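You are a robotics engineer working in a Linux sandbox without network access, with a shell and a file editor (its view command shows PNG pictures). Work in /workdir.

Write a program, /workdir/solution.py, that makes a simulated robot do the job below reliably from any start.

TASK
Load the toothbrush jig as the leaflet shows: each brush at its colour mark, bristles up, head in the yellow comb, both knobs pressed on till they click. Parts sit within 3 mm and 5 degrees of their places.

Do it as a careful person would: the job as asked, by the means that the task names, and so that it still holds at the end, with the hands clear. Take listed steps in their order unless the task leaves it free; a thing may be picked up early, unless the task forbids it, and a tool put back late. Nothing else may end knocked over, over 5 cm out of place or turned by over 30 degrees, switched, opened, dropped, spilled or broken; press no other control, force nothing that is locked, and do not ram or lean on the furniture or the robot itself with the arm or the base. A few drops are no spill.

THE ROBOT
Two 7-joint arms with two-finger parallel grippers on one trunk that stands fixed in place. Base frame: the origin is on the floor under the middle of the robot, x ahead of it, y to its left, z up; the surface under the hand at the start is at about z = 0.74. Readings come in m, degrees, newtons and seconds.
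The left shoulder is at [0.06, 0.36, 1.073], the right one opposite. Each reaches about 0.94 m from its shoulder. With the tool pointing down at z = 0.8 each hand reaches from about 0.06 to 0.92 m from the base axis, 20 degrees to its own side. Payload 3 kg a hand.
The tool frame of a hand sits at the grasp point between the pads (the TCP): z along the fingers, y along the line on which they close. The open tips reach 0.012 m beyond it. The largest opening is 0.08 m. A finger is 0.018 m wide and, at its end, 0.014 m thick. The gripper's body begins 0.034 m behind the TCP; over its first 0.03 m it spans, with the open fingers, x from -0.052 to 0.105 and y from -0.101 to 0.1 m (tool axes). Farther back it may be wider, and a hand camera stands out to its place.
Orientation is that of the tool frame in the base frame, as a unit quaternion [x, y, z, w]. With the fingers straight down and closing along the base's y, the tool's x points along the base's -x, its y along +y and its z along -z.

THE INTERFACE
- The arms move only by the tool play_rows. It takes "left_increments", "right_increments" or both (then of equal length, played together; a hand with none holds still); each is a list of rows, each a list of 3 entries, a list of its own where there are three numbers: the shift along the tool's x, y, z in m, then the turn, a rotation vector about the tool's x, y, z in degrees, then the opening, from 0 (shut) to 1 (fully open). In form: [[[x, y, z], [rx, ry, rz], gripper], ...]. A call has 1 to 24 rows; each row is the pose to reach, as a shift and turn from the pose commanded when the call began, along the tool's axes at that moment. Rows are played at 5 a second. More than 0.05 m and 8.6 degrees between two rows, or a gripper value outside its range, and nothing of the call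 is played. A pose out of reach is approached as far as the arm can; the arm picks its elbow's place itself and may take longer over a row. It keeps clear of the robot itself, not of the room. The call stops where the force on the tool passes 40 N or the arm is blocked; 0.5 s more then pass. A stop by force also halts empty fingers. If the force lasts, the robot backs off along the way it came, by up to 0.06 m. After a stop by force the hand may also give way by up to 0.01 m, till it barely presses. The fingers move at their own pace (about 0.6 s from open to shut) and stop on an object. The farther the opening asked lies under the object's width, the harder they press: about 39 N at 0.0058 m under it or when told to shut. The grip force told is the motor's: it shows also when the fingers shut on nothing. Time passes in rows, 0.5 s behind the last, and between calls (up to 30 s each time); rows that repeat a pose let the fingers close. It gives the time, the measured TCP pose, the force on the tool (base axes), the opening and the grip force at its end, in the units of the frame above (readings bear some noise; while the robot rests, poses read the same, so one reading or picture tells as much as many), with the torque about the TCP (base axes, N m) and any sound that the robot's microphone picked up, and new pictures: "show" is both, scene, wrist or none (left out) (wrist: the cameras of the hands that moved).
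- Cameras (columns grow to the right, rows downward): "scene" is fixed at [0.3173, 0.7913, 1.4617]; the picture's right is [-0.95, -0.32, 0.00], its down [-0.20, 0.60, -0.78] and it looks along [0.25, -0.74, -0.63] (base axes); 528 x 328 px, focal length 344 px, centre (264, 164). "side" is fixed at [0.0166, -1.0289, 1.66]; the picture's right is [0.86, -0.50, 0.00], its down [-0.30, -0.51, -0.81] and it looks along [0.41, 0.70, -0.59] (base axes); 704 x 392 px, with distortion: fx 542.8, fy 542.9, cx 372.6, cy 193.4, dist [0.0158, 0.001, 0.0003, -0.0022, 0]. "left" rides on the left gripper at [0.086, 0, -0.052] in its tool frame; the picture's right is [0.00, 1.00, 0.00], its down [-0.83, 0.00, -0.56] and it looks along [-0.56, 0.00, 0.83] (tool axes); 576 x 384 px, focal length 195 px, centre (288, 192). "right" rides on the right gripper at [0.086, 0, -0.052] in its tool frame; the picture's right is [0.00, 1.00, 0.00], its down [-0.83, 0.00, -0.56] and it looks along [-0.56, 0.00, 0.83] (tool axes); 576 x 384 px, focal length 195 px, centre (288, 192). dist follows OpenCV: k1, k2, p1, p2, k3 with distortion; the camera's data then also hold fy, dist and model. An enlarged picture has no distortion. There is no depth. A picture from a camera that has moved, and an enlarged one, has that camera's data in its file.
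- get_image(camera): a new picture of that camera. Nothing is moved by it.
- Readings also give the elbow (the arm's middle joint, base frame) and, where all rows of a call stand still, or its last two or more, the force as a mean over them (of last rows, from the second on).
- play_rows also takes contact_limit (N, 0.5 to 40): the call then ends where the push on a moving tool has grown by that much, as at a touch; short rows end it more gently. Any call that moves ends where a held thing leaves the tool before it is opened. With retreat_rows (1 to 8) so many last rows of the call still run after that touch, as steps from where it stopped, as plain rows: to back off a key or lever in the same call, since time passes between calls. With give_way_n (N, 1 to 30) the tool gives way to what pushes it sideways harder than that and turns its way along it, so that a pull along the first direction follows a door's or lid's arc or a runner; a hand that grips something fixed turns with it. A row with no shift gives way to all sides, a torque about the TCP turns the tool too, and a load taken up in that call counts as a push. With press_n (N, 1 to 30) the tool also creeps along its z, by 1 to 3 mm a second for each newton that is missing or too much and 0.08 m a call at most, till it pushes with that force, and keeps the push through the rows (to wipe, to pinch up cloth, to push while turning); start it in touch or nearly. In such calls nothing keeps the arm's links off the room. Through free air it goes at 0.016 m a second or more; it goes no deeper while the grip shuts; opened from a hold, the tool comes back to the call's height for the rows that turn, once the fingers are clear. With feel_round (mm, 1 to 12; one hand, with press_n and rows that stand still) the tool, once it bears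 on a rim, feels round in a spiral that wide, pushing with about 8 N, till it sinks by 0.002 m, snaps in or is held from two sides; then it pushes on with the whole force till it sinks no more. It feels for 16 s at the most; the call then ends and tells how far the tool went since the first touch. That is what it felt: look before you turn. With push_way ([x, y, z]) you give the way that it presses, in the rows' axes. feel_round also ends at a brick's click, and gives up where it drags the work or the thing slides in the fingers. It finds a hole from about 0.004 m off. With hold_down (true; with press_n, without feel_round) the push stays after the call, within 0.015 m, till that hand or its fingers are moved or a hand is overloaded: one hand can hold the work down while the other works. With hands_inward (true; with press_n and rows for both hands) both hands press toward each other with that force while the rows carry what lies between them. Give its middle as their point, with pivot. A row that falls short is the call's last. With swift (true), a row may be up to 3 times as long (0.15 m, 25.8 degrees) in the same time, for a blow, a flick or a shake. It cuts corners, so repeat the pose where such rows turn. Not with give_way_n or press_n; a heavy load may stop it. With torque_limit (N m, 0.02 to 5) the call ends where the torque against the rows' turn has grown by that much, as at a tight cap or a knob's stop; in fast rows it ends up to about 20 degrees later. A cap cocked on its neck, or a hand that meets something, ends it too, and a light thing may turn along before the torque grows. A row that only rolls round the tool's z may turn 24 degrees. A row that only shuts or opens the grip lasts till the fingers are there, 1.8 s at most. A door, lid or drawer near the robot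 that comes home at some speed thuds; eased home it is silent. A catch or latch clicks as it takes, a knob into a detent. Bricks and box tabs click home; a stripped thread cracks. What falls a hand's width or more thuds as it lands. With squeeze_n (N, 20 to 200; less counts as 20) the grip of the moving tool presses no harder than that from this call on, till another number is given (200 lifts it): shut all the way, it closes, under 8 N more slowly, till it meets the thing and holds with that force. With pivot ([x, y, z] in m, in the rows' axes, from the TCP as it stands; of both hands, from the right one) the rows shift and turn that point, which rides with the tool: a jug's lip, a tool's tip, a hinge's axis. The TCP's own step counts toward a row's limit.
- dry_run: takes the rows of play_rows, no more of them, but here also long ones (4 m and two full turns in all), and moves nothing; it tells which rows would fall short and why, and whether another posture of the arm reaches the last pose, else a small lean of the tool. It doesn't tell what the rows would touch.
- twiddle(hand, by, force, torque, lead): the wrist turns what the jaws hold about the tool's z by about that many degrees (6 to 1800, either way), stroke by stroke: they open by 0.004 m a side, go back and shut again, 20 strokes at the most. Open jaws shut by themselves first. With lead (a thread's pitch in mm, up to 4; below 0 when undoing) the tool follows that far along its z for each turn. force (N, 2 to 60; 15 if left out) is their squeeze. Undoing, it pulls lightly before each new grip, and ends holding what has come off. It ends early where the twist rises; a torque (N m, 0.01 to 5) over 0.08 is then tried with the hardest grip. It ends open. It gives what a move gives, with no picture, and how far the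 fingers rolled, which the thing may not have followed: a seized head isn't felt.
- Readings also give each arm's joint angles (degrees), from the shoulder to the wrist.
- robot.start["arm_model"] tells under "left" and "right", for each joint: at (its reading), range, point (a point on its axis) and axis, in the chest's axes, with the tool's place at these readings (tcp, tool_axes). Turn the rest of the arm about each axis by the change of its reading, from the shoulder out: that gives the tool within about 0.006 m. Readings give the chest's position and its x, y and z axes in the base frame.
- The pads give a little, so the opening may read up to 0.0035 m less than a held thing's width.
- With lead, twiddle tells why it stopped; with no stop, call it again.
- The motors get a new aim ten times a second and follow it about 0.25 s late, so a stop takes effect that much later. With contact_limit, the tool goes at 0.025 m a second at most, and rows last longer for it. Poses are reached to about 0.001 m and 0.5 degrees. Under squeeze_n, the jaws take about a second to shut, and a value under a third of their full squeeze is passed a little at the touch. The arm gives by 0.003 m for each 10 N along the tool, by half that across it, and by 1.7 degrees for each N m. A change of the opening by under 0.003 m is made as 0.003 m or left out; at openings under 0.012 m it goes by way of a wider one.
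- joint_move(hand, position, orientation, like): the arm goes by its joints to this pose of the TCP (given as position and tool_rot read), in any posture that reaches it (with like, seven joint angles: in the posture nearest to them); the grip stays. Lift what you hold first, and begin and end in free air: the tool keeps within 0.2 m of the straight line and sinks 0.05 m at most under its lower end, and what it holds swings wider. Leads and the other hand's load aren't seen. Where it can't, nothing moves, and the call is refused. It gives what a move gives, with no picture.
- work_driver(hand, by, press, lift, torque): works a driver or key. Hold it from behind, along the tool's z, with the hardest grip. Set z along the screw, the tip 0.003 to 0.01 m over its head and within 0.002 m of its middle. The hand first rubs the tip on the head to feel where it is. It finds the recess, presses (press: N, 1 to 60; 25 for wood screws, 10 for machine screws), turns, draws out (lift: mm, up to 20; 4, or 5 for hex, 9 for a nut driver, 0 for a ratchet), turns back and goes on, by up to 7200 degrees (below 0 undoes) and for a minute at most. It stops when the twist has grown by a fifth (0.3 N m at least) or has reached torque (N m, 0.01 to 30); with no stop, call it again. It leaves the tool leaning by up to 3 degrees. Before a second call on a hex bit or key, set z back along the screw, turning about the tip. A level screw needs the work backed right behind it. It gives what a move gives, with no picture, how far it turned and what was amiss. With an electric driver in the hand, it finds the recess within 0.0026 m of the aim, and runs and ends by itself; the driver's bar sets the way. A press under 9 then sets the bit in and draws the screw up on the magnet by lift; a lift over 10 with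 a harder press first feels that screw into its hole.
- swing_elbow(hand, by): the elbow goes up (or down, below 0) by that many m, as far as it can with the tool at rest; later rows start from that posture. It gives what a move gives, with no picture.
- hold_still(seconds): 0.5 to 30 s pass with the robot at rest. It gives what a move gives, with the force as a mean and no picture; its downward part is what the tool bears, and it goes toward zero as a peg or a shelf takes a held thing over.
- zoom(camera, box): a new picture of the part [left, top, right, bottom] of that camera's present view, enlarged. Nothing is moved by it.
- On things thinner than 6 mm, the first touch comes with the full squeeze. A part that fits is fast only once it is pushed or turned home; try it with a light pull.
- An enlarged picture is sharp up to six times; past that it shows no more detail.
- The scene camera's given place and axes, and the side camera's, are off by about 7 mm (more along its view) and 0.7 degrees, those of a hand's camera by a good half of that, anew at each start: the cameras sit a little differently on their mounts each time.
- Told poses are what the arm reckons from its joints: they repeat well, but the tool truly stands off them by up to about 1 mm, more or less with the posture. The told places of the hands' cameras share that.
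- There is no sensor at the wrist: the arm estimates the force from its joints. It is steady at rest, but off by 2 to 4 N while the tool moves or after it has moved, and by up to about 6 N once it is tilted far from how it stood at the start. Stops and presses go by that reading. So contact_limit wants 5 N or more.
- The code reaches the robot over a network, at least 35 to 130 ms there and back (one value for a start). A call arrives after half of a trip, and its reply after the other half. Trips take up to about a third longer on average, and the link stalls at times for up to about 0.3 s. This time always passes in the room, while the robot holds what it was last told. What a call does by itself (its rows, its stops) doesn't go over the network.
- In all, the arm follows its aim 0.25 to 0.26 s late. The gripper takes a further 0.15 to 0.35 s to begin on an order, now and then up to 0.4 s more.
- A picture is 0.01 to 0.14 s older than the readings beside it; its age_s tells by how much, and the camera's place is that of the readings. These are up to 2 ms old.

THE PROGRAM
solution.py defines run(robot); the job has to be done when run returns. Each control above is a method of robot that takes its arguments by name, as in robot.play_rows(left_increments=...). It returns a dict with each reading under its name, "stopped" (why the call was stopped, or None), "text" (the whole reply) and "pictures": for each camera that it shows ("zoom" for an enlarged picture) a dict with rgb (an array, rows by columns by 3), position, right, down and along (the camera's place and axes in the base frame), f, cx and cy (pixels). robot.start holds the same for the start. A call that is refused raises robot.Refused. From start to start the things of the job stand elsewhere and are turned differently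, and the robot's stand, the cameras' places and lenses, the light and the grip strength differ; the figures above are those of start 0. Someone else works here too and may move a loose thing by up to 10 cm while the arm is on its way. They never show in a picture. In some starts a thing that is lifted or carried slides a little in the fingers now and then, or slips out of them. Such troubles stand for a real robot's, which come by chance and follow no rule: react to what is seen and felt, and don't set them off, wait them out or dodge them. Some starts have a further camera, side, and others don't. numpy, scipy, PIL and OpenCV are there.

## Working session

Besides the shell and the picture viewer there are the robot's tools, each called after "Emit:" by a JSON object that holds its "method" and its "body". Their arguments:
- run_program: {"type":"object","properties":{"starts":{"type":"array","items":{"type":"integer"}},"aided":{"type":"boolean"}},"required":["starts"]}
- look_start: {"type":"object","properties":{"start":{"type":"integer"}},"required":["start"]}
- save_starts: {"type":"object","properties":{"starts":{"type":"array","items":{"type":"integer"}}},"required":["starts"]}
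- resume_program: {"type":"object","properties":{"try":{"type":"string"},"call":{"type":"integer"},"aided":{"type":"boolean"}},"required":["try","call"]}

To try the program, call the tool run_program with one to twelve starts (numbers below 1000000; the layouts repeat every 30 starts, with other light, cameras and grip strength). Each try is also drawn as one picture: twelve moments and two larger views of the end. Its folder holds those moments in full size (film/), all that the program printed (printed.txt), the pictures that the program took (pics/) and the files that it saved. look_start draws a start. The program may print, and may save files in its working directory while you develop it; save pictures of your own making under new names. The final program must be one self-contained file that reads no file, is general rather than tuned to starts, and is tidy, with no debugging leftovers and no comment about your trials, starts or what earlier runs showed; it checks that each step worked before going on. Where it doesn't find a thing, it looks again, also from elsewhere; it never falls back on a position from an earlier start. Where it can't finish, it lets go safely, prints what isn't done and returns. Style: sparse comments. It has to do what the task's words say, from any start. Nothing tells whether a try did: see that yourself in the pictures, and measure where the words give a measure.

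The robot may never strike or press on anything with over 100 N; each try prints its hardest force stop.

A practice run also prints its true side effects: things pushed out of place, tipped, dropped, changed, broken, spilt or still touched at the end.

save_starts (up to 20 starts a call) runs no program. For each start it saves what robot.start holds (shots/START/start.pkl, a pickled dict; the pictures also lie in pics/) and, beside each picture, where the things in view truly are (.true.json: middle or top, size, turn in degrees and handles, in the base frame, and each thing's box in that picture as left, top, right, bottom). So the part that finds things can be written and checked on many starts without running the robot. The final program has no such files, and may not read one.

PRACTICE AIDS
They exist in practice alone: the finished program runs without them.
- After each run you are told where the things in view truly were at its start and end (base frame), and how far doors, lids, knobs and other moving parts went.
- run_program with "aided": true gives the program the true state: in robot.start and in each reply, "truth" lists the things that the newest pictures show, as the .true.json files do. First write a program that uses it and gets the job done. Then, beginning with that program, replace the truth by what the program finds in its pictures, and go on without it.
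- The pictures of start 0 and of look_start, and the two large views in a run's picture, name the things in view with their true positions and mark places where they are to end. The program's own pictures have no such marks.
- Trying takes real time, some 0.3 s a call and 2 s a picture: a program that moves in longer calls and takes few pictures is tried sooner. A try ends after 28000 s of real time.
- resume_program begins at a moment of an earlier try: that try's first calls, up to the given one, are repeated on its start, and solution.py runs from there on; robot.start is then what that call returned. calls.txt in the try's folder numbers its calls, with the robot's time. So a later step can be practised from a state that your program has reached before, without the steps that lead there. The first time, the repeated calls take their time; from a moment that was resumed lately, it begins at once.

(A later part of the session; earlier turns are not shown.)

```bash
cd /workdir/dev; cat p5_plan.py; cat devlog.py; cat t_fail.py
```

```text
# ---------------------------------------------------------------- planning

@functools.lru_cache(None)
def fingers(gap):
    return Boxes([(pose(), finger_pieces(gap))])


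class Part:
    """A part at the pose T. Once seated, it keeps its seat on the jig and how it was put there."""

    def __init__(self, kind, T, examined=False):
        self.kind, self.T, self.examined = kind, T, examined
        self.seat, self.placer, self.hold, self.agreement = None, None, None, 0.0

    @property
    def line(self):
        """The pose of its middle line."""
        return self.T @ pose(z=self.kind.back / 2)


class Grasp:
    """The tool's pose on a part. Roll and skew gain reach; the part squares up to the pads as they shut."""

    def __init__(self, kind, along, yaw, pitch, roll, lift, slack, skew=0):
        turn = pose(roll=roll) @ pose(pitch=pitch) @ tool_pose(0, 0, 0, yaw)
        self.gap = round(kind.width + (2 * slack + 0.25 * abs(roll) + 0.57 * abs(skew)) * MM, 4)
        low = apply(turn, finger_pieces(self.gap)[0]).min(0)[2], apply(turn, finger_pieces(self.gap)[3]).min(0)[2]
        x, y, _ = apply(turn, (0, 0, 7 * MM))
        self.approach = pose(along * MM, yaw=skew) @ pose(-x, -y, lift * MM - min(low)) @ turn
        self.bite = kind.flank - max(apply(self.approach, block((-9, 9), (s * self.gap / MM / 2,), (12,)))[:, 2].min()
                                     for s in (1, -1))
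        self.hold = pose(along * MM - x, 0, self.approach[2, 3]) @ pose(roll=-roll) @ turn
        self.along, self.yaw, self.pitch, self.roll, self.skew = along, yaw, pitch, roll, skew
        self.off = abs(along + 8 if kind.sort == "brush" else along)
        self.cost = (self.off / 40 + abs(pitch) / 20 + abs(roll) / 6 + abs(skew) / 8
                     + (lift - 1.5) / 10 + (6 - slack) / 6)


def neck_grasp(kind, yaw):
    """Where a brush is slim, the open fingers fit between its neighbours in the jig."""
    return Grasp(kind, 26, yaw, 0, 0, 1.6, 1.2)


@functools.lru_cache(None)
def grasps(kind):
    """All grasps on a kind, plain ones first. The choices are for along, yaw, pitch, roll and lift."""
    pitches, rolls = (0, 8, -8, 16, -16, 24, -24, 32, -32), (0, 5, -5, 9, -9)
    if kind is KNOB:
        choices = ((0,), range(0, 360, 15), (0, 12, -12, 24, -24), (0,), (2.5, 11.5))
    elif kind.sort == "knob":
        choices = ((0,), range(0, 360, 180 if kind is LYING_KNOB else 30), range(-42, 43, 6), (0,), (1.5,))
    elif kind is BAR:
        choices = ((0, 12, -12, 25, -25), (0, 180), pitches, rolls[:3], (1.6,))
    elif kind.sort == "comb":
        places = [29 * tooth for tooth in range(-5, 6)] + ([132, -132] if kind is kind.upright else [])
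        choices = (places, (0, 180), pitches[:5], rolls + (14, -14, 20, -20), (2.5, 11.5))
    elif kind.sort == "bar":
        choices = ((0, 25, -25, 50, -50, 75, -75), (0, 180), pitches, rolls, (1.6, 6))
    else:
        choices = ((-75, -60, -45, -30, -22, -15, -8, 0, 8, 16, 26, 40, 52), (0, 180), pitches, rolls, (1.6,))
    found = [Grasp(kind, *choice) for choice in itertools.product(*choices, (6, 3))]
    if kind.sort == "brush":
        found += [neck_grasp(kind, yaw) for yaw in (0, 180) if kind is kind.upright]
        found += [Grasp(kind, along, yaw, pitch, 0, 1.6, 6, skew) for along, yaw, pitch, skew in itertools.product(
            (-60, -35, -8, 16), (0, 180), (24, -24, 32, -32, 38, -38), (20, -20, 32, -32, 45, -45, 56, -56))]
    return sorted((grasp for grasp in found if grasp.bite > 2.5 * MM), key=lambda grasp: grasp.cost)


class Room:
    """What stands in the way of a hand."""

    def __init__(self, table, placed):
        self.table, self.boxes = table, Boxes(placed)
        self.top = Boxes([(pose(0.7, 0, table), [block((-600, 600), (-1200, 1200), (-50, 0))])])

    def spare(self, tool, gap, load=None):
        """How much clearance is left beyond what is needed; a load is boxes and their pose in the hand."""
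        spare = min(self.boxes.clearance(HAND_BODY, tool) - 3 * MM, self.top.clearance(HAND_BODY, tool) - 6 * MM,
                    self.boxes.clearance(fingers(gap), tool) - 1 * MM)
        return spare if load is None else min(spare, self.boxes.clearance(load[0], tool @ load[1]))

    def approach(self, hand, tool, gap):
        """The clearance on the way down to a pose; below zero where the hand cannot get there."""
        if not hand.reaches(tool):
            return -1.0
        spare = self.spare(tool, gap)
        return spare if spare < 0 else min(spare, *(self.spare(raised(tool, h * MM), gap) for h in (12, 30, 55)))


def tightness(spare):
    return max(0.0, 1 - spare / (4 * MM))


def effort(hand, *tools):
    """Prefers short turns of the wrist and an arm that is not stretched."""
    yaws = [hand.split(T)[3] for T in (hand.tool, *tools)]
    return (np.abs(np.diff(yaws)).sum() / 900
            + sum(max(0.0, 0.3 - 6 * hand.spare_reach(T)) + max(0.0, 0.4 - hand.spare_turn(T) / 100) for T in tools))


def options(hands, room, kind, T, limit=np.inf):
    """Yields the hands and grasps that can take a part at T, with their costs, plain grasps first."""
    for grasp, hand in itertools.product(grasps(kind), hands):
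        if grasp.cost > limit:
            return
        spare = room.approach(hand, T @ grasp.approach, grasp.gap)
        squared = T @ grasp.approach @ inv(grasp.hold)
        if spare >= 0 and (not grasp.skew or room.boxes.clearance(kind.boxes, squared) > 0):
            yield grasp.cost + tightness(spare), hand, grasp


def fit_for_seat(kind, grasp):
    """Whether a part held like this can be put into the jig, with the camera near enough to its middle."""
    if kind.sort == "brush" and grasp.yaw == 180 and grasp.along > 8:
        return False
    off, pitch = (25, 16) if kind is BAR else (29, 8) if kind.sort == "comb" else (40, 32)
    return grasp.off <= off and abs(grasp.pitch) <= pitch and abs(grasp.roll) <= 5 and not grasp.skew


def plan_direct(hands, room, seat_room, part, seat):
    """The cheapest (cost, hand, grasp, target) that takes the part to its seat in one go, or None."""
    kind, best = part.kind, None
    for cost, hand, grasp in options(hands, room, kind, part.T, 4):
        if best and grasp.cost > best[0]:
            break
        if not fit_for_seat(kind, grasp):
            continue
        for target in (seat @ pose(yaw=turn) for turn in kind.turns):
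            spare = seat_room.approach(hand, target @ grasp.hold, kind.width + 3 * MM)
            total = cost + tightness(spare) / 2 + effort(hand, part.T @ grasp.approach, target @ grasp.hold)
            if spare >= 0 and (best is None or total < best[0]):
                best = total, hand, grasp, target
    return best


def plan_stop(hands, room, seat_room, part, seat, hand, hold):
    """A free place on the table for a held part, from where it can be taken to its seat, or None."""
    kind = part.kind
    gives = [(other, grasp) for grasp, other, turn in itertools.product(grasps(kind)[:24], hands, kind.turns)
             if fit_for_seat(kind, grasp) and not grasp.roll
             and seat_room.approach(other, seat @ pose(yaw=turn) @ grasp.hold, kind.width + 3 * MM) >= 0]
    stops = [pose(x, seat[1, 3] + y, room.table, yaw) for x in np.arange(0.38, 0.8, 0.04)
             for y in np.arange(-0.44, 0.45, 0.04) for yaw in range(0, 360, 30)]
    stops.sort(key=lambda T: norm((T - part.T)[:3, 3]) + 1.2 * norm((T - seat)[:3, 3]) + norm((T - part.T)[:3, 0]) / 20)
    for stop in stops:
        if (hand.spare_reach(stop @ hold) > 0.02 and room.boxes.clearance(part.kind.boxes, stop, 0.04) > 0.03
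                and room.approach(hand, stop @ hold, kind.width + 12 * MM) > 3 * MM
                and any(h.spare_reach(stop @ g.hold) > 0.02 and room.approach(h, stop @ g.hold, g.gap) > 3 * MM
                        for h, g in gives[:8])
                and (not kind.righted or plan_righting(hands, room, seat_room, Part(kind, stop), seat))):
            return stop
    return None


def plan_relay(hands, room, seat_room, part, seat):
    """The (hand, grasp, stop) that takes the part to a better place on the table, or None."""
    takes = sorted(itertools.islice(options(hands, room, part.kind, part.T), 30), key=lambda option: option[0])
    for _, hand, grasp in takes[:10]:
        stop = plan_stop(hands, room, seat_room, part, seat, hand, grasp.hold)
        if stop is not None:
            return hand, grasp, stop
    return None


def plan_handover(hands, room, part):
    """The (giver, grasp, its pose in the air, taker, grasp) that roll a long part by a quarter turn, or None."""
    righted = part.kind.righted
    quarter = part.kind.stance @ inv(righted.stance)
    seconds = [g for g in grasps(righted) if not g.roll and not g.skew and g.gap > righted.width + 10 * MM]
    best = None
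    for cost, giver, first in itertools.islice(options(hands, room, part.kind, part.T), 200):
        taker = giver.other
        for yaw in (0, 180):
            give = pose(0.6, 0, room.table + 0.16, yaw, 0, -angles(quarter)[2] / 2) @ first.hold
            if first.skew or give[1, 2] * giver.side > 0 or not giver.reaches(give):
                continue
            for second in seconds:
                if best and cost + second.cost > best[0]:
                    break
                between = inv(first.hold) @ quarter @ second.hold
                if taker.reaches(give @ between) and all(
                        WHOLE_HAND.clearance(WHOLE_HAND, pose(z=a) @ between @ pose(z=-b), 0.04) > 0.025
                        for a, b in ((0, 0), (0, 0.04), (0.04, 0))):
                    best = cost + second.cost, giver, first, give, taker, second
    return best and best[1:]


def plan_tilt(hands, room, seat_room, part, seat):
    """The (hand, grasp, new hold, stop) that tip a knob towards upright, far enough to settle so, or None."""
    middle, axis = pose(z=KNOB.top / 2), part.kind.stance[:3, 2]
    takes = list(options(hands, room, part.kind, part.T))
    for size, (_, hand, grasp), way in itertools.product((72, 66, 60), takes, (1, -1)):
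        turn = twist(np.r_[0, 0, 0, grasp.hold[:3, 1] * np.radians(size * way)])
        hold = middle @ turn @ inv(middle) @ grasp.hold
        rights = turn[2, :3] @ axis - axis[2] > 0.4
        if rights and room.top.clearance(HAND_BODY, pose(0.6, 0, room.table) @ hold) > 7 * MM:
            stop = plan_stop(hands, room, seat_room, Part(KNOB, part.T), seat, hand, hold)
            if stop is not None:
                return hand, grasp, hold, stop
    return None


def plan_righting(hands, room, seat_room, part, seat):
    if part.kind.sort == "knob":
        return plan_tilt(hands, room, seat_room, part, seat)
    return plan_handover(hands, room, part)


def fingertips(hand, room, part):
    """Yields the poses in which the shut fingertips can be laid on a part, with their costs."""
    kind, tips = part.kind, np.vstack(finger_pieces(0.0))
    for along in {"brush": (-75, -50, -25, 0, 20), "knob": (0,)}.get(kind.sort, (0, 45, -45, 90, -90, 130, -130)):
        point = apply(part.T, (along * MM, 0, kind.back))
        bearing = np.degrees(np.arctan2(*(point - hand.shoulder)[1::-1]))
        leans = [(bearing, pitch) for pitch in (0, 12, 24, 32, 38)] + [(angles(part.T)[0] + yaw, 0) for yaw in (0, 90)]
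        for (yaw, pitch), flip in itertools.product(leans, (180, 0)):
            turn = pose(yaw=yaw, pitch=-pitch) @ tool_pose(0, 0, 0, flip)
            low = apply(turn, tips)
            tool = pose(*point - low[low[:, 2] < low[:, 2].min() + 1e-4].mean(0)) @ turn
            if hand.spare_reach(tool) > 3 * MM and room.approach(hand, tool, 0.0) >= 0:
                yield (abs(along) + pitch) / 4000, tool


def plan_drag(hands, room, part):
    """The (hand, tool pose, shift) that draws a part nearer by the fingertips laid on it, or None."""
    kind, shifts, choices = part.kind, [], []
    least = min(0.024, room.boxes.clearance(kind.boxes, part.T, 0.03) - MM)
    for way in (pose(yaw=angles(part.T)[0] + heading)[:3, 0] for heading in range(0, 360, 15)):
        if kind is kind.upright and kind.sort in ("brush", "comb") and abs(way @ part.T[:3, 0]) < 0.95:
            continue  # it would tip over
        for length in np.arange(0.015, 0.11, 0.015):
            free = room.boxes.clearance(kind.boxes, pose(*way * length) @ part.T, 0.03)
            if free < least:
                break
            shifts.append((way * length, free))
    for hand in hands:
        for (cost, tool), (shift, free) in itertools.product(fingertips(hand, room, part), shifts):
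            choices.append((cost + norm((part.T[:3, 3] + shift - hand.shoulder)[:2]) - free / 2, hand, tool, shift))
    for _, hand, tool, shift in sorted(choices, key=lambda choice: choice[0]):
        if all(room.approach(hand, pose(*shift * share) @ tool, 0.0) >= 0 for share in (1, 0.75, 0.5, 0.25)):
            return hand, tool, shift
    return None




# ---- development only
import pickle, time
VIEWS = []
_view_init = View.__init__
def _logged(self, picture, hand):
    _view_init(self, picture, hand)
    ok, jpg = cv2.imencode('.png', picture['rgb'])
    VIEWS.append(dict(arm=hand.name, tool=self.tool, gap=self.gap, mount=hand.mount.copy(), camera=hand.camera, gains=hand.gains, t=hand.reply.get('time_s'),
                      pic={k: v for k, v in picture.items() if k != 'rgb'}, png=jpg, tag=TAG[0]))
    self.index = len(VIEWS) - 1; self.t = hand.reply.get('time_s')
TAG = ['']
View.__init__ = _logged
_read = Hand.read
TRACE = []
def _read2(self, reply):
    _read(self, reply); self.reply = reply; self.force = np.array(reply[self.name + "_force"])
    extra = [l for l in reply['text'].split('\n') if not l.startswith(('time_s', 'left_', 'right_', 'chest', 'left joints', 'right joints'))]
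    if not reply.get('pictures') or not TRACE: TRACE.append(f"{reply['time_s']:.1f} {self.name[0]} {np.round(self.tool[:3,3]*1000,1).tolist()} {np.round(self.split(self.tool)[3:6],1).tolist()} gap {self.gap*1000:.1f} grip {reply[self.name+'_grip_force']} F {self.force.tolist()} M {reply[self.name+'_moment']} q {[round(q) for q in reply[self.name+'_joint angles']]} v{len(VIEWS)} {' | '.join(extra)}")
Hand.read = _read2
_print = print
def print(*a):
    s = ' '.join(str(x) for x in a); TRACE.append('## ' + s); _print(s)
def note(*a):
    TRACE.append('#  ' + ' '.join(str(np.round(x, 4).tolist()) if isinstance(x, (np.ndarray, np.floating)) else str(x) for x in a))
def show(T):
    return np.round(np.r_[T[:3, 3] * 1000, angles(T)], 2).tolist()
EXTRA = {}
_run = run
def run(robot):
    t0 = time.time()
    try:
        _run(robot)
    finally:
        _print('real', round(time.time() - t0), 'cpu', round(time.process_time()))
        pickle.dump((VIEWS, EXTRA), open('views.pkl', 'wb'))
        open('trace.txt', 'w').write('\n'.join(TRACE))
FITS = []
_fit = fit
def fit(outline, T, views, freedom=FLAT, obstacles=None, reaches=(5, 2.5, 1.2)):
    S, a = _fit(outline, T, views, freedom, obstacles, reaches)
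    kind = [k.name + (str(n) if n else '') for b in [*BRUSHES.values(), *COMBS.values(), BAR, KNOB] for n, k in enumerate(b.stances) if k.outline is outline]
    FITS.append(dict(kind=kind[0] if kind else 'jig', T=T.copy(), S=S.copy(), a=a, views=[v.index for v in views], freedom=freedom, outline=None if kind else outline, own=[list(v.own) for v in views], t=views[-1].t,
                     obstacles=None if obstacles is None else vars(obstacles), reaches=reaches))
    return S, a
EXTRA['fits'] = FITS


_aim, _check, _prep = Cell.aim, Cell.check, Cell.prepare
FAULT = {}
def prep2(self):
    _prep(self)
    rng = FAULT['rng'] = np.random.default_rng(int(self.jig[0, 3] * 1e8))
    FAULT['drop'] = {15 - int(rng.integers(2)), int(rng.integers(8, 13)), int(rng.integers(4, 8)), int(rng.integers(1, 4))}
    FAULT['back'] = {15 - int(rng.integers(2)), int(rng.integers(4, 14)), 3}
    print('faults', FAULT['drop'], FAULT['back'])
def aim2(self, hand, local, height, offset=None):
    n = len(self.open_steps())
    if n in FAULT['drop']:
        FAULT['drop'].remove(n)
        goal = raised(hand.jig @ local @ hand.hold, height); a, b = hand.split(hand.tool), hand.split(goal)
        T = hand.join(a + (b - a) * FAULT['rng'].uniform(0.45, 0.8)); T[2, 3] = max(goal[2, 3], self.table + 0.085)
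        self.travel(hand, T); note('DROP', hand.part.kind.name, show(hand.tool @ inv(hand.hold)))
        hand.grip(0.035); hand.grip(0.0); hand.check_grip()
    return _aim(self, hand, local, height, offset)
def check2(self, part, least):
    ok = _check(self, part, least); n = len(self.open_steps())
    if n in FAULT['back']:
        FAULT['back'].remove(n); note("BACK", part.kind.name); part.seat = None; return False
    return ok
Cell.aim, Cell.check, Cell.prepare = aim2, check2, prep2
```

```bash
cd /workdir/dev; cat p3_vision.py
```

```text
# ---------------------------------------------------------------- vision

HUES = {"red": (0, 14), "orange": (27, 12), "brass": (38, 14), "yellow": (51, 11),
        "green": (135, 35), "blue": (226, 28), "pink": (328, 20)}


class View:
    """A picture of a hand camera."""

    def __init__(self, picture, hand):
        self.hand, self.tool, self.gap = hand, hand.tool.copy(), hand.gap
        self.rgb = picture["rgb"]
        self.f, self.centre = picture["f"], np.array([picture["cx"], picture["cy"]]) - 0.5
        self.size = np.array(self.rgb.shape[1::-1])
        self.told = self.tool @ hand.camera
        self.shades, self.own = {}, [(self.tool, finger_pieces(self.gap) + PALM)]

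    @property
    def frame(self):
        return self.told @ self.hand.mount

    def project(self, points, frame=None):
        """Pixels and depths."""
        frame = self.frame if frame is None else frame
        p = (points - frame[:3, 3]) @ frame[:3, :3]
        return self.centre + self.f * p[..., :2] / np.maximum(p[..., 2:], 1e-4), p[..., 2]

    def shows(self, points, obstacles=None, border=2):
        pixels, depth = self.project(points)
        seen = (depth > 0.02) & ((pixels > border) & (pixels < self.size - 1 - border)).all(-1)
        eye = self.frame[:3, 3]
        seen[seen] = ~Boxes(self.own).hide(eye, points[seen], self.hand.doubt)
        if obstacles is not None:
            seen[seen] = ~obstacles.hide(eye, points[seen], 0.5 * MM)
        return seen

    def shade(self, name):
        """How strongly each pixel shows a colour, or how light or dark it is."""
        if name not in self.shades:
            rgb = cv2.GaussianBlur(self.rgb.astype(np.float32), (0, 0), 0.6) * self.hand.gains
            if name.startswith("not "):
                value = -self.shade(name[4:])
            elif name == "light":
                value = 1.5 * np.sqrt(rgb.min(2) / 255)
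            elif name == "white":
                ridge = cv2.morphologyEx(self.shade("light"), cv2.MORPH_TOPHAT, np.ones((int(self.f / 8),) * 2))
                tint = np.max([self.shade(colour) for colour in HUES], 0)
                value = np.maximum(2 * ridge * (tint < 0.15), 1.5 * self.shade("blue"))
            elif name.startswith("lit "):
                value = self.shade(name[4:]) * rgb.max(2) / 100
            else:
                hue, width = HUES[name]
                off = np.abs(wrap(cv2.cvtColor(rgb, cv2.COLOR_RGB2HSV)[..., 0], hue) - hue)
                value = np.ptp(rgb, axis=2) / (rgb.max(2) + 15) * np.clip(2 - off / width * 1.25, 0, 1)
            self.shades[name] = value.astype(np.float32)
        return self.shades[name]

    def single_out(self, colour, known):
        """Makes the shade "stray": the colour, wherever none of the known things accounts for it."""
        stray = level(self.shade(colour), 0.1, 0.28)
        for pixels, depth in (self.project(apply(T, piece)) for T, pieces in known for piece in pieces):
            if depth.min() > 0.01:
                hull = cv2.convexHull(np.round(pixels).astype(np.int32))
                cv2.polylines(cv2.fillConvexPoly(stray, hull, 0), [hull], True, 0, 3)
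        self.shades["stray"] = stray

    def sample(self, name, pixels):
        pixels = pixels.astype(np.float32)
        return cv2.remap(self.shade(name), pixels[..., 0], pixels[..., 1], cv2.INTER_LINEAR,
                         borderMode=cv2.BORDER_REPLICATE)

    def shade_at(self, name, points):
        return self.sample(name, self.project(points)[0][None])[0]

    def silhouette(self, T, pieces):
        """Points on the outline of the pieces, in their frame, and its outward normals in the picture."""
        covered = np.zeros(self.rgb.shape[:2], np.uint8)
        points, normals = [np.zeros((0, 3))], [np.zeros((0, 2))]
        camera = inv(T) @ self.frame
        for piece in pieces:
            pixels, depth = self.project(piece, camera)
            if depth.min() < 0.012 or (pixels.max(0) < 0).any() or (pixels.min(0) > self.size).any():
                continue
            hull = cv2.convexHull(pixels.astype(np.float32), returnPoints=False)[:, 0]
            cv2.fillConvexPoly(covered, np.round(pixels[hull] * 8).astype(np.int32), 1, shift=3)
            for a, b in zip(hull, np.roll(hull, -1)):
                step = pixels[b] - pixels[a]
                length = norm(step)
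                if length > 1:
                    n = int(np.clip(length / 5, 1, 12))
                    points.append(piece[a] + np.outer((np.arange(n) + 0.5) / n, piece[b] - piece[a]))
                    normals.append(np.tile([step[1] / length, -step[0] / length], (n, 1)))
        points, normals = np.vstack(points), np.vstack(normals)
        outside = self.project(points, camera)[0] + 2 * normals
        u, v = np.clip(np.round(outside), 0, self.size - 1).astype(int).T
        free = covered[v, u] == 0
        return points[free], normals[free]

    def edges(self, T, outline, reach, obstacles=None):
        """Pairs the outline with the edges within reach of it."""
        found = []
        for shade, pieces in outline:
            points, normals = self.silhouette(T, pieces)
            seen = self.shows(apply(T, points), obstacles, 4)
            points, normals = points[seen], normals[seen]
            if not len(points):
                continue
            pixels, depth = self.project(apply(T, points))
            span = np.maximum(reach * self.f / depth, 2.5)
            steps = np.linspace(-1, 1, 25)
            line = pixels[:, None] + normals[:, None] * (span[:, None] * steps)[..., None]
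            width = normals[:, None] * np.maximum(span / 10, 1.2)[:, None, None]
            aside = normals[:, None, ::-1] * [1, -1]
            drop = sum(self.sample(shade, line - width + k * aside) - self.sample(shade, line + width + k * aside)
                       for k in (-1, 0, 1)) / 3
            best = np.clip((drop * (1 - 0.4 * steps ** 2)).argmax(1), 1, 23)
            before, peak, after = (drop[np.arange(len(best)), best + k] for k in (-1, 0, 1))
            fine = np.clip((before - after) / (2 * np.minimum(before - 2 * peak + after, -1e-6)), -1, 1)
            place = (pixels * normals).sum(1) + span * (steps[best] + fine / 12)
            found.append((points, normals, place, depth / self.f, np.clip((peak - 0.03) / 0.09, 0, 1)))
        return Edges(self, found)


class Edges:
    def __init__(self, view, found):
        self.view = view
        empty = (np.zeros((0, 3)), np.zeros((0, 2)), np.zeros(0), np.zeros(0), np.zeros(0))
        self.points, self.normals, self.place, self.pixel, self.strength = (
            np.concatenate(column) for column in zip(empty, *found))

    def misses(self, T, frame=None):
        """How far the outline at T lies from its edges."""
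        pixels = self.view.project(apply(T, self.points), frame)[0]
        return ((pixels * self.normals).sum(1) - self.place) * self.pixel

    def residuals(self, T, reach, frame=None):
        noise = np.hypot(0.25 * reach, 0.4 * self.pixel)
        miss = self.misses(T, frame) / noise
        return np.sign(miss) * np.sqrt(np.log1p(miss ** 2) * self.strength)

    def agreeing(self, T):
        return (np.abs(self.misses(T)) < 0.7 * MM + 0.6 * self.pixel) & (self.strength > 0.3)


# What a fit may change: the shifts along x, y, z (0 to 2) and the turns about them (3 to 5).
ROUND, FLAT, SHIFTS, ROLLING = (0, 1), (0, 1, 5), (0, 1, 2, 5), (0, 1, 3, 5)
UPRIGHT, FREE = (0, 1, 2, 4, 5), (0, 1, 2, 3, 4, 5)


def measurable(kind, freedom):
    """From over its middle the ends of the bar are out of sight."""
    return freedom[1:] if kind is BAR else freedom


def fit(outline, T, views, freedom=FLAT, obstacles=None, reaches=(5, 2.5, 1.2)):
    """Moves an outline onto its edges; gives the pose and the share of the outline that agrees."""
    def moved(x):
        v = np.zeros(6)
        v[list(freedom)] = x * MM
        v[3:] *= (100 if freedom is ROLLING else 10, 10, 10)
        return T @ twist(v)

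    for reach in np.array(reaches) * MM:
        found = [view.edges(T, outline, reach, obstacles) for view in views]
        if sum(e.strength.sum() for e in found) < 10:
            return T, 0.0
        T = moved(least_squares(lambda x: np.concatenate([e.residuals(moved(x), reach) for e in found] + [x * 0.4]),
                                np.zeros(len(freedom)), diff_step=1e-3, xtol=1e-3, ftol=1e-4, max_nfev=15).x)
    return T, np.concatenate([e.agreeing(T) for e in found]).mean()


def fit_level(outline, T, views, obstacles=None, reaches=(5, 2.5, 1.2), freedom=FLAT):
    """Keeps the height and the tilt, unless another height and tilt agree clearly better."""
    plain = fit(outline, T, views, freedom, obstacles, reaches)
    tilted = fit(outline, T, views, sorted({*freedom, 2, 4}), obstacles, reaches)
    return tilted if tilted[1] > plain[1] + 0.07 else plain


def fit_held(kind, T, views):
    """The pose of a held part, which may have slid or swung between the pads of the first view's hand."""
    reaches, tool = (7, 3, 1.5, 1), views[0].tool
    best = fit_level(kind.outline, T, views, None, reaches, measurable(kind, FLAT))
    for pitch, z in itertools.product((0, 7, -7, 15, -15), (0.0, 5 * MM, -4 * MM)):
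        if best[1] < 0.78 and (kind is kind.upright or len(views) > 1):
            slid = tool @ pose(z=z, pitch=pitch) @ inv(tool) @ T
            other = fit(kind.outline, slid, views, measurable(kind, UPRIGHT), None, reaches)
            best = other if other[1] > best[1] + 0.07 else best
    return best


def fit_seated(kind, T, view):
    """The pose of a part that was seated at T, how sure that is, and how far a brush has rolled besides."""
    freedom = measurable(kind, FLAT)
    S, agreement = fit_level(kind.outline, T, [view], freedom=freedom)
    sunk = apply(inv(T) @ S, block(COMB_X.values(), (0,), (0,)))[:, 2].min() < -1.5 * MM
    if sunk:
        S, agreement = fit(kind.outline, T, [view], freedom)
    if kind.sort != "brush":
        return S, agreement, 0.0
    S, agreement = fit(kind.outline, S, [view], ROLLING, None, (3, 2, 1.2))
    pads = view.edges(S, [(kind.outline[1][0], BRUSH_PADS)], 1.2 * MM).agreeing(S)
    roll = angles(S)[2]
    return S @ rolled(-roll), min(agreement, pads.mean() if len(pads) else 0.0), roll


class TopView:
    """The views laid flat onto a level patch, to search for parts."""
    CELL = 2 * MM

    def __init__(self, views, middle, half, obstacles=None):
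        self.views, self.obstacles, self.layers = views, obstacles, {}
        self.x, self.y = (np.arange(m - h, m + h, self.CELL) for m, h in zip(middle, half))

    def layer(self, z):
        """For each view, the pixels of the cells at this height and its rank in showing them."""
        if z not in self.layers:
            points = np.stack(np.meshgrid(self.x, self.y, [z], indexing="ij"), -1)[:, :, 0]
            merit = []
            for view in self.views:
                seen = view.shows(points.reshape(-1, 3), self.obstacles).reshape(points.shape[:2])
                ray = view.frame[:3, 3] - points
                merit.append(seen * view.f * ray[..., 2] ** 2 / norm(ray, axis=-1) ** 3)
            self.layers[z] = [(view.project(points)[0].astype(np.float32),
                               np.where(own > 0, sum(m > own for m in merit), 99).astype(np.int8))
                              for view, own in zip(self.views, merit)]
        return self.layers[z]

    def shade(self, name, z, best=1):
        """The mean over the best views; not a number where none shows the cell."""
        layer = self.layer(z)
        count = sum(rank < best for _, rank in layer)
        total = sum(view.sample(name, pixels) * (rank < best) for view, (pixels, rank) in zip(self.views, layer))
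        return np.where(count > 0, total / np.maximum(count, 1), np.nan).astype(np.float32)

    def search(self, terms, yaws, z, count, apart):
        """The best places for a pattern. A term is a map and the (weight, areas) that are summed over it."""
        best, best_yaw = None, np.zeros((len(self.x), len(self.y)))
        for yaw in yaws:
            score = sum(cv2.filter2D(flat, -1, self.kernel(areas, yaw), borderType=cv2.BORDER_REPLICATE)
                        for flat, areas in terms)
            best = score if best is None else np.maximum(best, score)
            best_yaw[score >= best] = yaw
        places = []
        for _ in range(count):
            i, j = np.unravel_index(best.argmax(), best.shape)
            places.append((best[i, j], pose(self.x[i], self.y[j], z, best_yaw[i, j])))
            offset = np.stack(np.meshgrid(self.x - self.x[i], self.y - self.y[j], indexing="ij"), -1)
            local = np.abs(offset @ places[-1][1][:2, :2])
            best[(local < apart).all(-1)] = -1
        return places

    def kernel(self, areas, yaw):
        r = int(max(norm(piece[:, :2], axis=1).max() for _, pieces in areas for piece in pieces) / self.CELL) + 1
        kernel = np.zeros((2 * r + 1, 2 * r + 1), np.float32)
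        for weight, pieces in areas:
            cover = np.zeros((6 * r + 3, 6 * r + 3), np.uint8)
            for piece in pieces:
                corners = apply(pose(yaw=yaw), piece)[:, 1::-1] * 3 / self.CELL + 3 * r + 1
                cv2.fillConvexPoly(cover, cv2.convexHull(np.round(corners * 8).astype(np.int32)), 255, shift=3)
            cover = cv2.resize(cover, kernel.shape, interpolation=cv2.INTER_AREA)
            kernel += cover / cover.sum() * weight
        return kernel


def level(flat, low, high, unseen=0.0):
    return np.nan_to_num(np.clip((flat - low) / (high - low), 0, 1), nan=unseen).astype(np.float32)


def spot_jig(views, z):
    """The light plate on its dark mat, with colour marks along its front."""
    top = TopView(views, (0.65, 0), (0.33, 0.55))
    light = top.shade("light", z)
    mat = np.nanpercentile(light, 20)
    colour = np.max([top.shade(c, z) for c in ("green", "pink", "orange")], 0)
    rim = [block((-117, -108), (-176, 176), (0,))] + [block((-117, 100), (166 * s, 176 * s), (0,)) for s in (1, -1)]
    around = [block((-135, -124), (-185, 185), (0,))] + [block((-130, 100), (184 * s, 194 * s), (0,)) for s in (1, -1)]
    score, T = top.search([(level(light, mat * 1.1, mat * 1.35, 0.5), [(1.0, rim), (-1.0, around)]),
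                           (level(colour, 0.1, 0.3), [(1.0, [mark(y, 2) for y in SLOTS])])],
                          np.arange(-30, 31, 2), z, 1, (0.1, 0.1))[0]
    return T if score > 0.7 else None


def read_marks(views, jig):
    """The colour of each mark, from left to right."""
    walls, colours = Boxes([(jig, WALLS)]), []
    for y in SLOTS:
        points = apply(jig, np.vstack([mark(y, 3), mark(y, 5)]))
        votes = {colour: [] for colour in ("green", "pink", "orange")}
        for view, colour in itertools.product(views, votes):
            seen = points[view.shows(points, walls)]
            if len(seen):
                votes[colour] += list(view.shade_at(colour, seen))
        strength = {colour: np.median(values) if values else 0 for colour, values in votes.items()}
        colour = max(strength, key=strength.get)
        colours.append(colour if strength[colour] > 0.15 else "white")
    return colours


def jig_outline(marks):
    return [("not light", SOCKETS)] + [(colour, [mark(y) for c, y in zip(marks, SLOTS) if c == colour])
                                       for colour in sorted(set(marks) - {"white"})]


def calibrate(hand, views, jig, outline):
    """Finds how the camera truly sits on the hand, and the jig's pose, from views of the jig."""
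    def moved(x):
        return hand.mount @ twist(x[:6] * MM * [1, 1, 1, 5, 5, 5]), jig @ twist(np.r_[x[6:9], 0, 0, x[9] * 5] * MM)

    def residuals(x):
        mount, T = moved(x)
        return np.concatenate([e.residuals(T, reach, e.view.told @ mount) for e in found] + [x * 0.1])

    found = []
    for view in views:
        rough, _ = fit(outline + [("light", PLATE_RIM)], jig, [view], FLAT, None, (14, 8, 4))
        rough, agreement = fit(outline, rough, [view], FREE, Boxes([(rough, WALLS + POSTS)]), (3, 1.5))
        if agreement > 0.6:
            found.append(view.edges(rough, outline, 1.5 * MM, Boxes([(rough, WALLS + POSTS)])))
    if len(found) < len(views) / 2:
        return jig, 0.0
    for reach in np.array((40, 10, 3, 1.5, 1.0)) * MM:
        hand.mount, jig = moved(least_squares(residuals, np.zeros(10), diff_step=1e-3, max_nfev=20).x)
        if reach < 5 * MM:
            found = [view.edges(jig, outline, reach, Boxes([(jig, WALLS + POSTS)])) for view in views]
    return jig, np.concatenate([e.agreeing(jig) for e in found]).mean()


def flat_block(x, y):
    return block(x, y, (0,))


def pattern(top, kind, table):
    """The terms that score about 1 where a part of this kind lies."""
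    z = table + 8 * MM
    if kind.sort == "brush":
        body = [flat_block((-85, -22), (-4, 4)), flat_block((30, 62), (-2, 2))]
        around = [flat_block((-90, 90), (11 * s, 15 * s)) for s in (1, -1)]
        beyond = [flat_block((99 * s, 110 * s), (-5, 5)) for s in (1, -1)]
        neck = [flat_block((38, 58), (6 * s, 9 * s)) for s in (1, -1)]
        pads = [flat_block((-14, -3), (-2, 2)), flat_block((9, 23), (-3, 3))]
        head = [flat_block((68, 88), (-4, 4))]
        if kind.colour != "white":
            flat = level(top.shade(kind.colour, z), 0.12, 0.35)
            return [(flat, [(0.8, body), (0.25, head), (-0.8, around), (-0.2, beyond), (-0.2, neck), (-0.4, pads)])]
        light = np.nan_to_num(top.shade("light", z))
        ridge = level(cv2.morphologyEx(light, cv2.MORPH_TOPHAT, np.ones((13, 13))), 0.03, 0.12)
        blue = level(top.shade("blue", z), 0.08, 0.25)
        tinted = level(np.max([top.shade(c, z) for c in HUES], 0), 0.15, 0.3)
        return [(ridge, [(0.5, body), (-0.4, around), (-0.1, beyond)]), (tinted, [(-0.7, body)]),
                (blue, [(0.4, pads), (0.1, head), (0.1, [flat_block((-94, -89), (-3, 3))]), (-0.4, around)])]
    if kind is KNOB:
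        flat = level(top.shade("brass", z, 3), 0.08, 0.25)
        return [(flat, [(1.0, [disc(0, 0, 0, 7.5)]), (-2.0, AROUND_KNOB)])]
    low, high = (top.shade(kind.colour, h) for h in (z - 5 * MM, z if kind is BAR else z + 7 * MM))
    flat = level(np.fmin(low, high), 0.12, 0.3, 0.5)
    end, side = kind.half / MM, kind.width / MM / 2
    return [(flat, [(1.0, [flat_block((-end, end), (2 - side, side - 2))]),
                    (-0.5, [flat_block((-end, end), ((side + 6) * s, (side + 12) * s)) for s in (1, -1)])])]


def settle(kind, T, views, obstacles):
    """The pose of a part that lies near T, and how well its outline agrees."""
    starts = [T]
    if kind.sort == "comb":
        starts += [T @ pose(x * MM) for x in (-10, 10, -20, 20)]
    fits = [fit(kind.outline, S, views, ROUND if kind is KNOB else FLAT, obstacles, (8, 4, 2, 1.2)) for S in starts]
    return max(fits, key=lambda result: result[1])


def detect(top, kind, count, table, others):
    """The poses of up to so many parts of a kind, apart from the others."""
    yaws = [0] if kind is KNOB else np.arange(0, 360, 4) if kind.sort == "brush" else np.arange(0, 180, 1.5)
    apart = (kind.half * 1.2 + 5 * MM, kind.width)
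    found, core = [], Boxes([(pose(), [block((-1, 1), (-1, 1), (4, 6))])])
    for score, T in top.search(pattern(top, kind, table), yaws, table, count + (6 if kind is KNOB else 1), apart):
        taken = Boxes(others + [(S, kind.solid) for S in found])
        if score > 0.6 and len(found) < count and taken.clearance(core, T) > (8 if kind is KNOB else 2) * MM:
            shown = [view for view in top.views if view.shows(apply(T, kind.corners)).any()]
            shown.sort(key=lambda view: norm(view.frame[:3, 3] - T[:3, 3]))
            T, agreement = settle(kind, T, shown[:2], top.obstacles)
            note(kind.name, round(score, 2), round(agreement, 2), show(T))
            if score + agreement > 1.15 and taken.clearance(core, T) > 0:
                found.append(T)
    return found


def strip(kind):
    """Weighted areas round the middle line of a part, whichever way it lies."""
    if kind is KNOB:
        return [(1.0, [disc(0, 0, 0, 6)]), (-1.0, AROUND_KNOB)]
    end, side = kind.half / MM - 3, max(kind.back, kind.width) / MM / 2 + 7
    lengths = spans(-end, end, 12)
    return [(1.0, [flat_block(x, (-1.5, 1.5)) for x in lengths]),
            (-0.8, [flat_block(x, (side * s, (side + 5) * s)) for x in lengths for s in (1, -1)]),
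            (-0.2, [flat_block(((end + 7) * s, (end + 15) * s), (-2, 2)) for s in (1, -1)])]


def rummage(kind, views, middle, half, table):
    """The likely places of a stray part."""
    top, places = TopView(views, middle, half), []
    for z in table + np.array((8, 35)) * MM:
        stray = np.nan_to_num(top.shade("stray", z))
        terms = [(stray, strip(kind))]
        if kind.colour == "white":
            ends = [flat_block((62 * s, 96 * s), (-10, 10)) for s in (1, -1)]
            terms = [(cv2.morphologyEx(stray, cv2.MORPH_OPEN, np.ones((3, 3))), strip(kind)),
                     (stray * level(top.shade("blue", z), 0.15, 0.3), [(3.0, ends)])]
        places += top.search(terms, [0] if kind is KNOB else np.arange(0, 180, 2), z, 8, (kind.half + 0.02, 0.03))
    places.sort(key=lambda place: place[1][2, 3] * 2 - place[0])
    note("rummage", [(round(float(score), 2), show(T)[:4]) for score, T in places])
    return [T for score, T in places if score > 0.3]


def trace(kind, T, views):
    """The middle line of a stray part near T, at whatever height and slope."""
    areas = [(weight, np.vstack(pieces)) for weight, pieces in strip(kind)]
    points = np.vstack([corners for _, corners in areas])
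    weights = np.concatenate([np.full(len(corners), weight / len(corners)) for weight, corners in areas])
    rng, mean = np.random.default_rng(0), np.zeros(6)
    spread = np.array((20, 15, 20, 0, 0, 0) if kind is KNOB else (20, 15, 20, 0, 150, 100)) * MM
    for _ in range(7):
        trials = mean + spread * rng.normal(size=(2000, 6))
        turns = Rotation.from_rotvec(trials[:, 3:]).as_matrix()
        placed = apply(T, points @ turns.transpose(0, 2, 1) + trials[:, None, :3])
        scores = sum(view.sample("stray", view.project(placed)[0]) @ weights for view in views)
        best = trials[np.argsort(-scores)[:40]]
        mean, spread = best.mean(0), 1.3 * best.std(0)
    return T @ twist(mean)


def tufted(stance, T, views):
    """How much of the bristles' colour shows where a brush at T would have them."""
    points = apply(T @ stance.stance, disc(80, 0, 13, 9, 2))
    colour = "blue" if stance.colour == "white" else stance.colour
    return np.mean([level(view.shade_at(colour, points), 0.1, 0.25) for view in views])


def recognise(kind, line, views, table, obstacles):
    """The way in which a part lies along a line, its pose, and how sure that is."""
    results, reaches = [], (8, 4, 2, 1.2)
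    ways = [(KNOB, 0)] + [(LYING_KNOB, yaw) for yaw in (0, 45, 90, 135)]
    for stance, yaw in ways if kind is KNOB else itertools.product(kind.stances, (0, 180)):
        outline = stance.outline[:1] if kind.sort == "comb" else stance.outline
        T = line @ pose(yaw=yaw) @ pose(z=-stance.back / 2)
        results.append((stance, *fit(outline, pose(*T[:2, 3], table, angles(T)[0]), views, FLAT, obstacles, reaches)))
        T, agreement = fit(outline, T, views, SHIFTS if kind is KNOB else FREE, obstacles, reaches)
        if apply(T, stance.corners)[:, 2].min() > table - 8 * MM:
            results.append((stance, T, agreement - 0.07))
    if kind.sort == "brush":
        results = [(stance, T, agreement + 0.25 * (tufted(stance, T, views) - 0.4)) for stance, T, agreement in results]
    results.sort(key=lambda result: -result[2])
    note("recognise", [(kind.stances.index(k), round(float(a), 2), np.round(show(T)[2:]).tolist()) for k, T, a in results[:5]])
    stance, T, agreement = results[0]
    yaw, pitch, roll = angles(T)
    leaning = stance.turned(pose(roll=roll))
    T = T @ stance.stance @ inv(leaning.stance)
    if abs(roll) > 15:
        return leaning, T, agreement
    if abs(pitch) < 0.7 and T[2, 3] < table + 4.5 * MM:
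        T = pose(*T[:2, 3], table, yaw)
    return stance, T, agreement


def hollow(T, view):
    """Whether the end of a knob that lies in the xy plane of T shows the bore."""
    bore, rim = (np.median(view.shade_at("lit brass", apply(T, disc(0, 0, 0, r)))) for r in (1.5, 6))
    note("hollow", bore, rim)
    return bore < 0.6 * rim


def spot_leaflet(views, jig):
    """The middle of the foot of the leaflet, which stands behind the jig."""
    table = jig[2, 3] - PLATE
    top = TopView(views, apply(jig, (0.27, 0, 0))[:2], (0.12, 0.5))
    light = top.shade("light", table, 3)
    usual = np.nanpercentile(light, 40, axis=1, keepdims=True)
    areas = [(1.0, [flat_block((2, 30), (-208, 208))]), (-1.0, [flat_block((-12, -2), (-208, 208))]),
             (-0.5, [flat_block((2, 15), (216 * s, 250 * s)) for s in (1, -1)])]
    score, T = top.search([(level(light - usual, 0.06, 0.16), areas)], angles(jig)[0] + np.arange(-10, 11), table, 1,
                          (0.1, 0.1))[0]
    T, _ = fit([("light", LEAFLET_FACE)], T, views, FLAT, Boxes([(jig, WALLS + POSTS)]), (15, 8, 4, 2))
    note("leaflet", score, show(T))
    return T if score > 0.3 else None
```

```bash
cd /workdir/dev; cat bench0.py bench1.py; cat rs.py; cat mg.py; cat tr.sh; ls /workdir; ls /workdir/tries | tail -20
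```

```text
def note(*a): pass
def show(T): return np.round(np.r_[T[:3, 3] * 1000, angles(T)], 1).tolist()
def mkhand(robot, name):
    h = Hand.__new__(Hand); h.robot, h.name, h.side = robot, name, 1 if name == "left" else -1
    h.shoulder = np.array([0.06, 0.36 * h.side, 1.073]); h.part = None; h.clicks = 0; h.hold = None
    _r = h.read
    def read(reply):
        _r(reply); h.force = reply[name + "_force"]
    h.read = read; h.read(robot.start); h.opening = 0.0 if robot.start[name + "_grip_force"] > 5 else h.gap
    return h
def state(h, label, lim=0.07):
    r = h.robot.zoom(camera="scene", box=[180, 100, 380, 230])
    B = sorted((t for t in r["truth"] if "tooth" in t["name"] and abs(t["centre"][1]) < lim and abs(t["centre"][0] - 0.68) < 0.02), key=lambda t: -t["centre"][1])
    print(label, np.round(h.tool[:3, 3] * 1000, 1).tolist(), round(h.gap * 1000, 1), h.force, [(round(t["centre"][1] * 1000), t["tilt"]) for t in B])
    return B
def run(robot):
    h = mkhand(robot, "right"); state(h, "start")
    seat = pose(0.6835, 0.0072, 0.766); AX = pose(z=5.7 * MM)
    g = neck_grasp(BRUSHES["white"], 0)
    def cycle(a, b):
        goal = seat @ AX @ pose(roll=a) @ inv(AX) @ g.hold; end = seat @ AX @ pose(roll=b) @ inv(AX) @ g.hold
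        h.move(goal @ pose(z=-0.05), gap=0.03); h.move(goal @ pose(z=-0.02), gap=0.0145)
        t = h.touch(goal, 7); state(h, f"down {a} {t}")
        h.grip(0.0); state(h, "  gripped")
        h.move(raised(end, 0.3 * MM)); state(h, f"  rolled {b}")
        h.grip(h.gap + 3.1 * MM); state(h, "  opened")
        h.move(h.tool @ pose(z=-0.025), stride=0.012); state(h, "  risen")
    cycle(8, -8)
    cycle(8, -8)
    cycle(-8, 8)
    cycle(-10, 10)
    cycle(10, -10)
import sys; sys.path.insert(0,'/workdir/dev')
from off import *
from multiprocessing import Pool
def work(run):
    rows=[]
    try: V,EX=loadviews(run); F=EX['fits']
    except Exception as e: return rows
    done=set()
    for i,f in enumerate(F[:-1]):
        if f['kind'].endswith(' brush') and tuple(f['freedom'])==FLAT and tuple(f['reaches'])==(5,2.5,1.2) and len(f['own'][0])==1 and abs(f['T'][2,3]-0.766)<0.003 and len(f['views'])==1 and f['views'][0] not in done:
            v=V[f['views'][0]]; v.own=f['own'][0]; k=KINDS[f['kind']]; done.add(f['views'][0])
            S,a,roll=fit_seated(k,f['T'],v); R=S@rolled(roll)
            whole=view_agree=v.edges(R,k.outline,1.2*MM).agreeing(R).mean()
            pads=v.edges(R,[(k.outline[1][0],BRUSH_PADS)],1.2*MM).agreeing(R).mean()
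            y=(f['T'][1,3]-EX['left'][0][1,3])/MM
            rows.append((run[14:],i,f['kind'],int(round(4.5-y/29)),v.hand.name,abs(round(angles(v.tool@DOWN)[0]/180)*180),round(float(whole),2),round(float(pads),2),round(float(roll),1),v.t,bool(in_place(f['T'],S)),show(inv(f['T'])@S)[:5]))
            v.shades.clear()
    return rows
if __name__=='__main__':
    runs=[r for p in sys.argv[1:] for r in sorted(glob.glob('/workdir/runs/'+p+'*'))]
    R=[r for rows in Pool(2).map(work,runs,1) for r in rows]
    pickle.dump(R,open('/tmp/rolls.pkl','wb')); print(len(R))
import sys,re,glob,ast,numpy as np
for r in sorted(g for p in sys.argv[1:] for g in glob.glob('/workdir/runs/'+p+'*')):
    try: L=open(r+'/trace.txt').read().split('\n')
    except: print(r,'no trace'); continue
    out=[]; t=0; offs=0
    for l in L:
        if not l.startswith('#'):
            t=l.split()[0]
            if 'limit at 40' in l or 'blocked' in l or 'short' in l: out.append(f'{t}:STOP '+l.split('|')[-1][:70])
            continue
        w=l.split(); a=lambda i: float(w[i]); V=[ast.literal_eval(x) for x in re.findall(r'\[[-\d., e]+\]',l)]
        if w[0]=='##' and 'loaded.' not in l: out.append(f'{t}:'+' '.join(w[3:])[:45])
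        elif w[1]=='sight' and 0<a(4)<0.68: out.append(f'{t}:sight {w[2]} {w[3]} {w[4]}')
        elif w[1]=='gauge' and (a(4)<0.5 or max(map(abs,V[0][:3]))>4 or max(map(abs,V[0][3:]))>3): out.append(f'{t}:gauge {w[2]} {w[3]} {w[4]} {np.round(V[0]).astype(int).tolist()}')
        elif w[1] in('check','inspect') and (a(4)<0.65 or max(map(abs,V[0][:2]))>1.8 or abs(V[0][2])>2.8 or max(map(abs,V[0][3:]))>1.5): out.append(f'{t}:{w[1]} {w[2]} {w[3]} {w[4]} {np.round(V[0],1).tolist()}')
        elif w[1]=='aim' and (a(2)<0.6 or max(map(abs,V[0][:3]))>2): out.append(f'{t}:aim {w[2]} {np.round(V[0],1).tolist()}')
        elif w[1]=='examine': 
            g=float(l.split(']')[1].split()[0])
            if g<0.7 or any(V[0]) or abs(V[1][2]-740)>2: out.append(f'{t}:exam {w[2]} {w[3]} {V[0]} {g:.2f} {np.round(V[1]).astype(int).tolist()}')
        elif w[1] in('left','right') and float(l.split(']')[1].split()[0])<0.8: out.append(f'cal {w[1]} '+l.split(']')[1].split()[0])
        elif w[1]=='leaflet' and (a(2)<0.5 or a(3)<0.3): out.append(f'leaflet {w[2][:4]} {w[3][:4]}')
        elif w[1] in('handover','tilt'): out.append(w[1])
        elif len(w)>4 and w[2] in('comb','bar','brush','knob') and 1.05<a(3)+a(4)<1.3 and a(3)>0.6: out.append(f'det {w[1]} {w[2]} {w[3][:4]} {w[4]}')
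        if w[1]=='off':
            offs+=1
            if offs>1 and V[0][2]<3 or offs>2: out.append(f'{t}:wig{offs}')
        elif w[1] in('aim','gauge'): offs=0
    print(r[-11:],' | '.join(out).replace(', ',','))
#!/bin/bash
# tr.sh run from to : trace without joints
awk -v a=$2 -v b=$3 '{ if ($1+0>0) t=$1+0; if (t>=a && t<=b) print }' /workdir/runs/$1/trace.txt | sed -E 's/ q \[[^]]*\]//; s/, /,/g' | cut -c1-${4:-230}
__pycache__
dev
pics
runs
shots
solution.py
start0
stats.pyls: cannot access '/workdir/tries': No such file or directory
```

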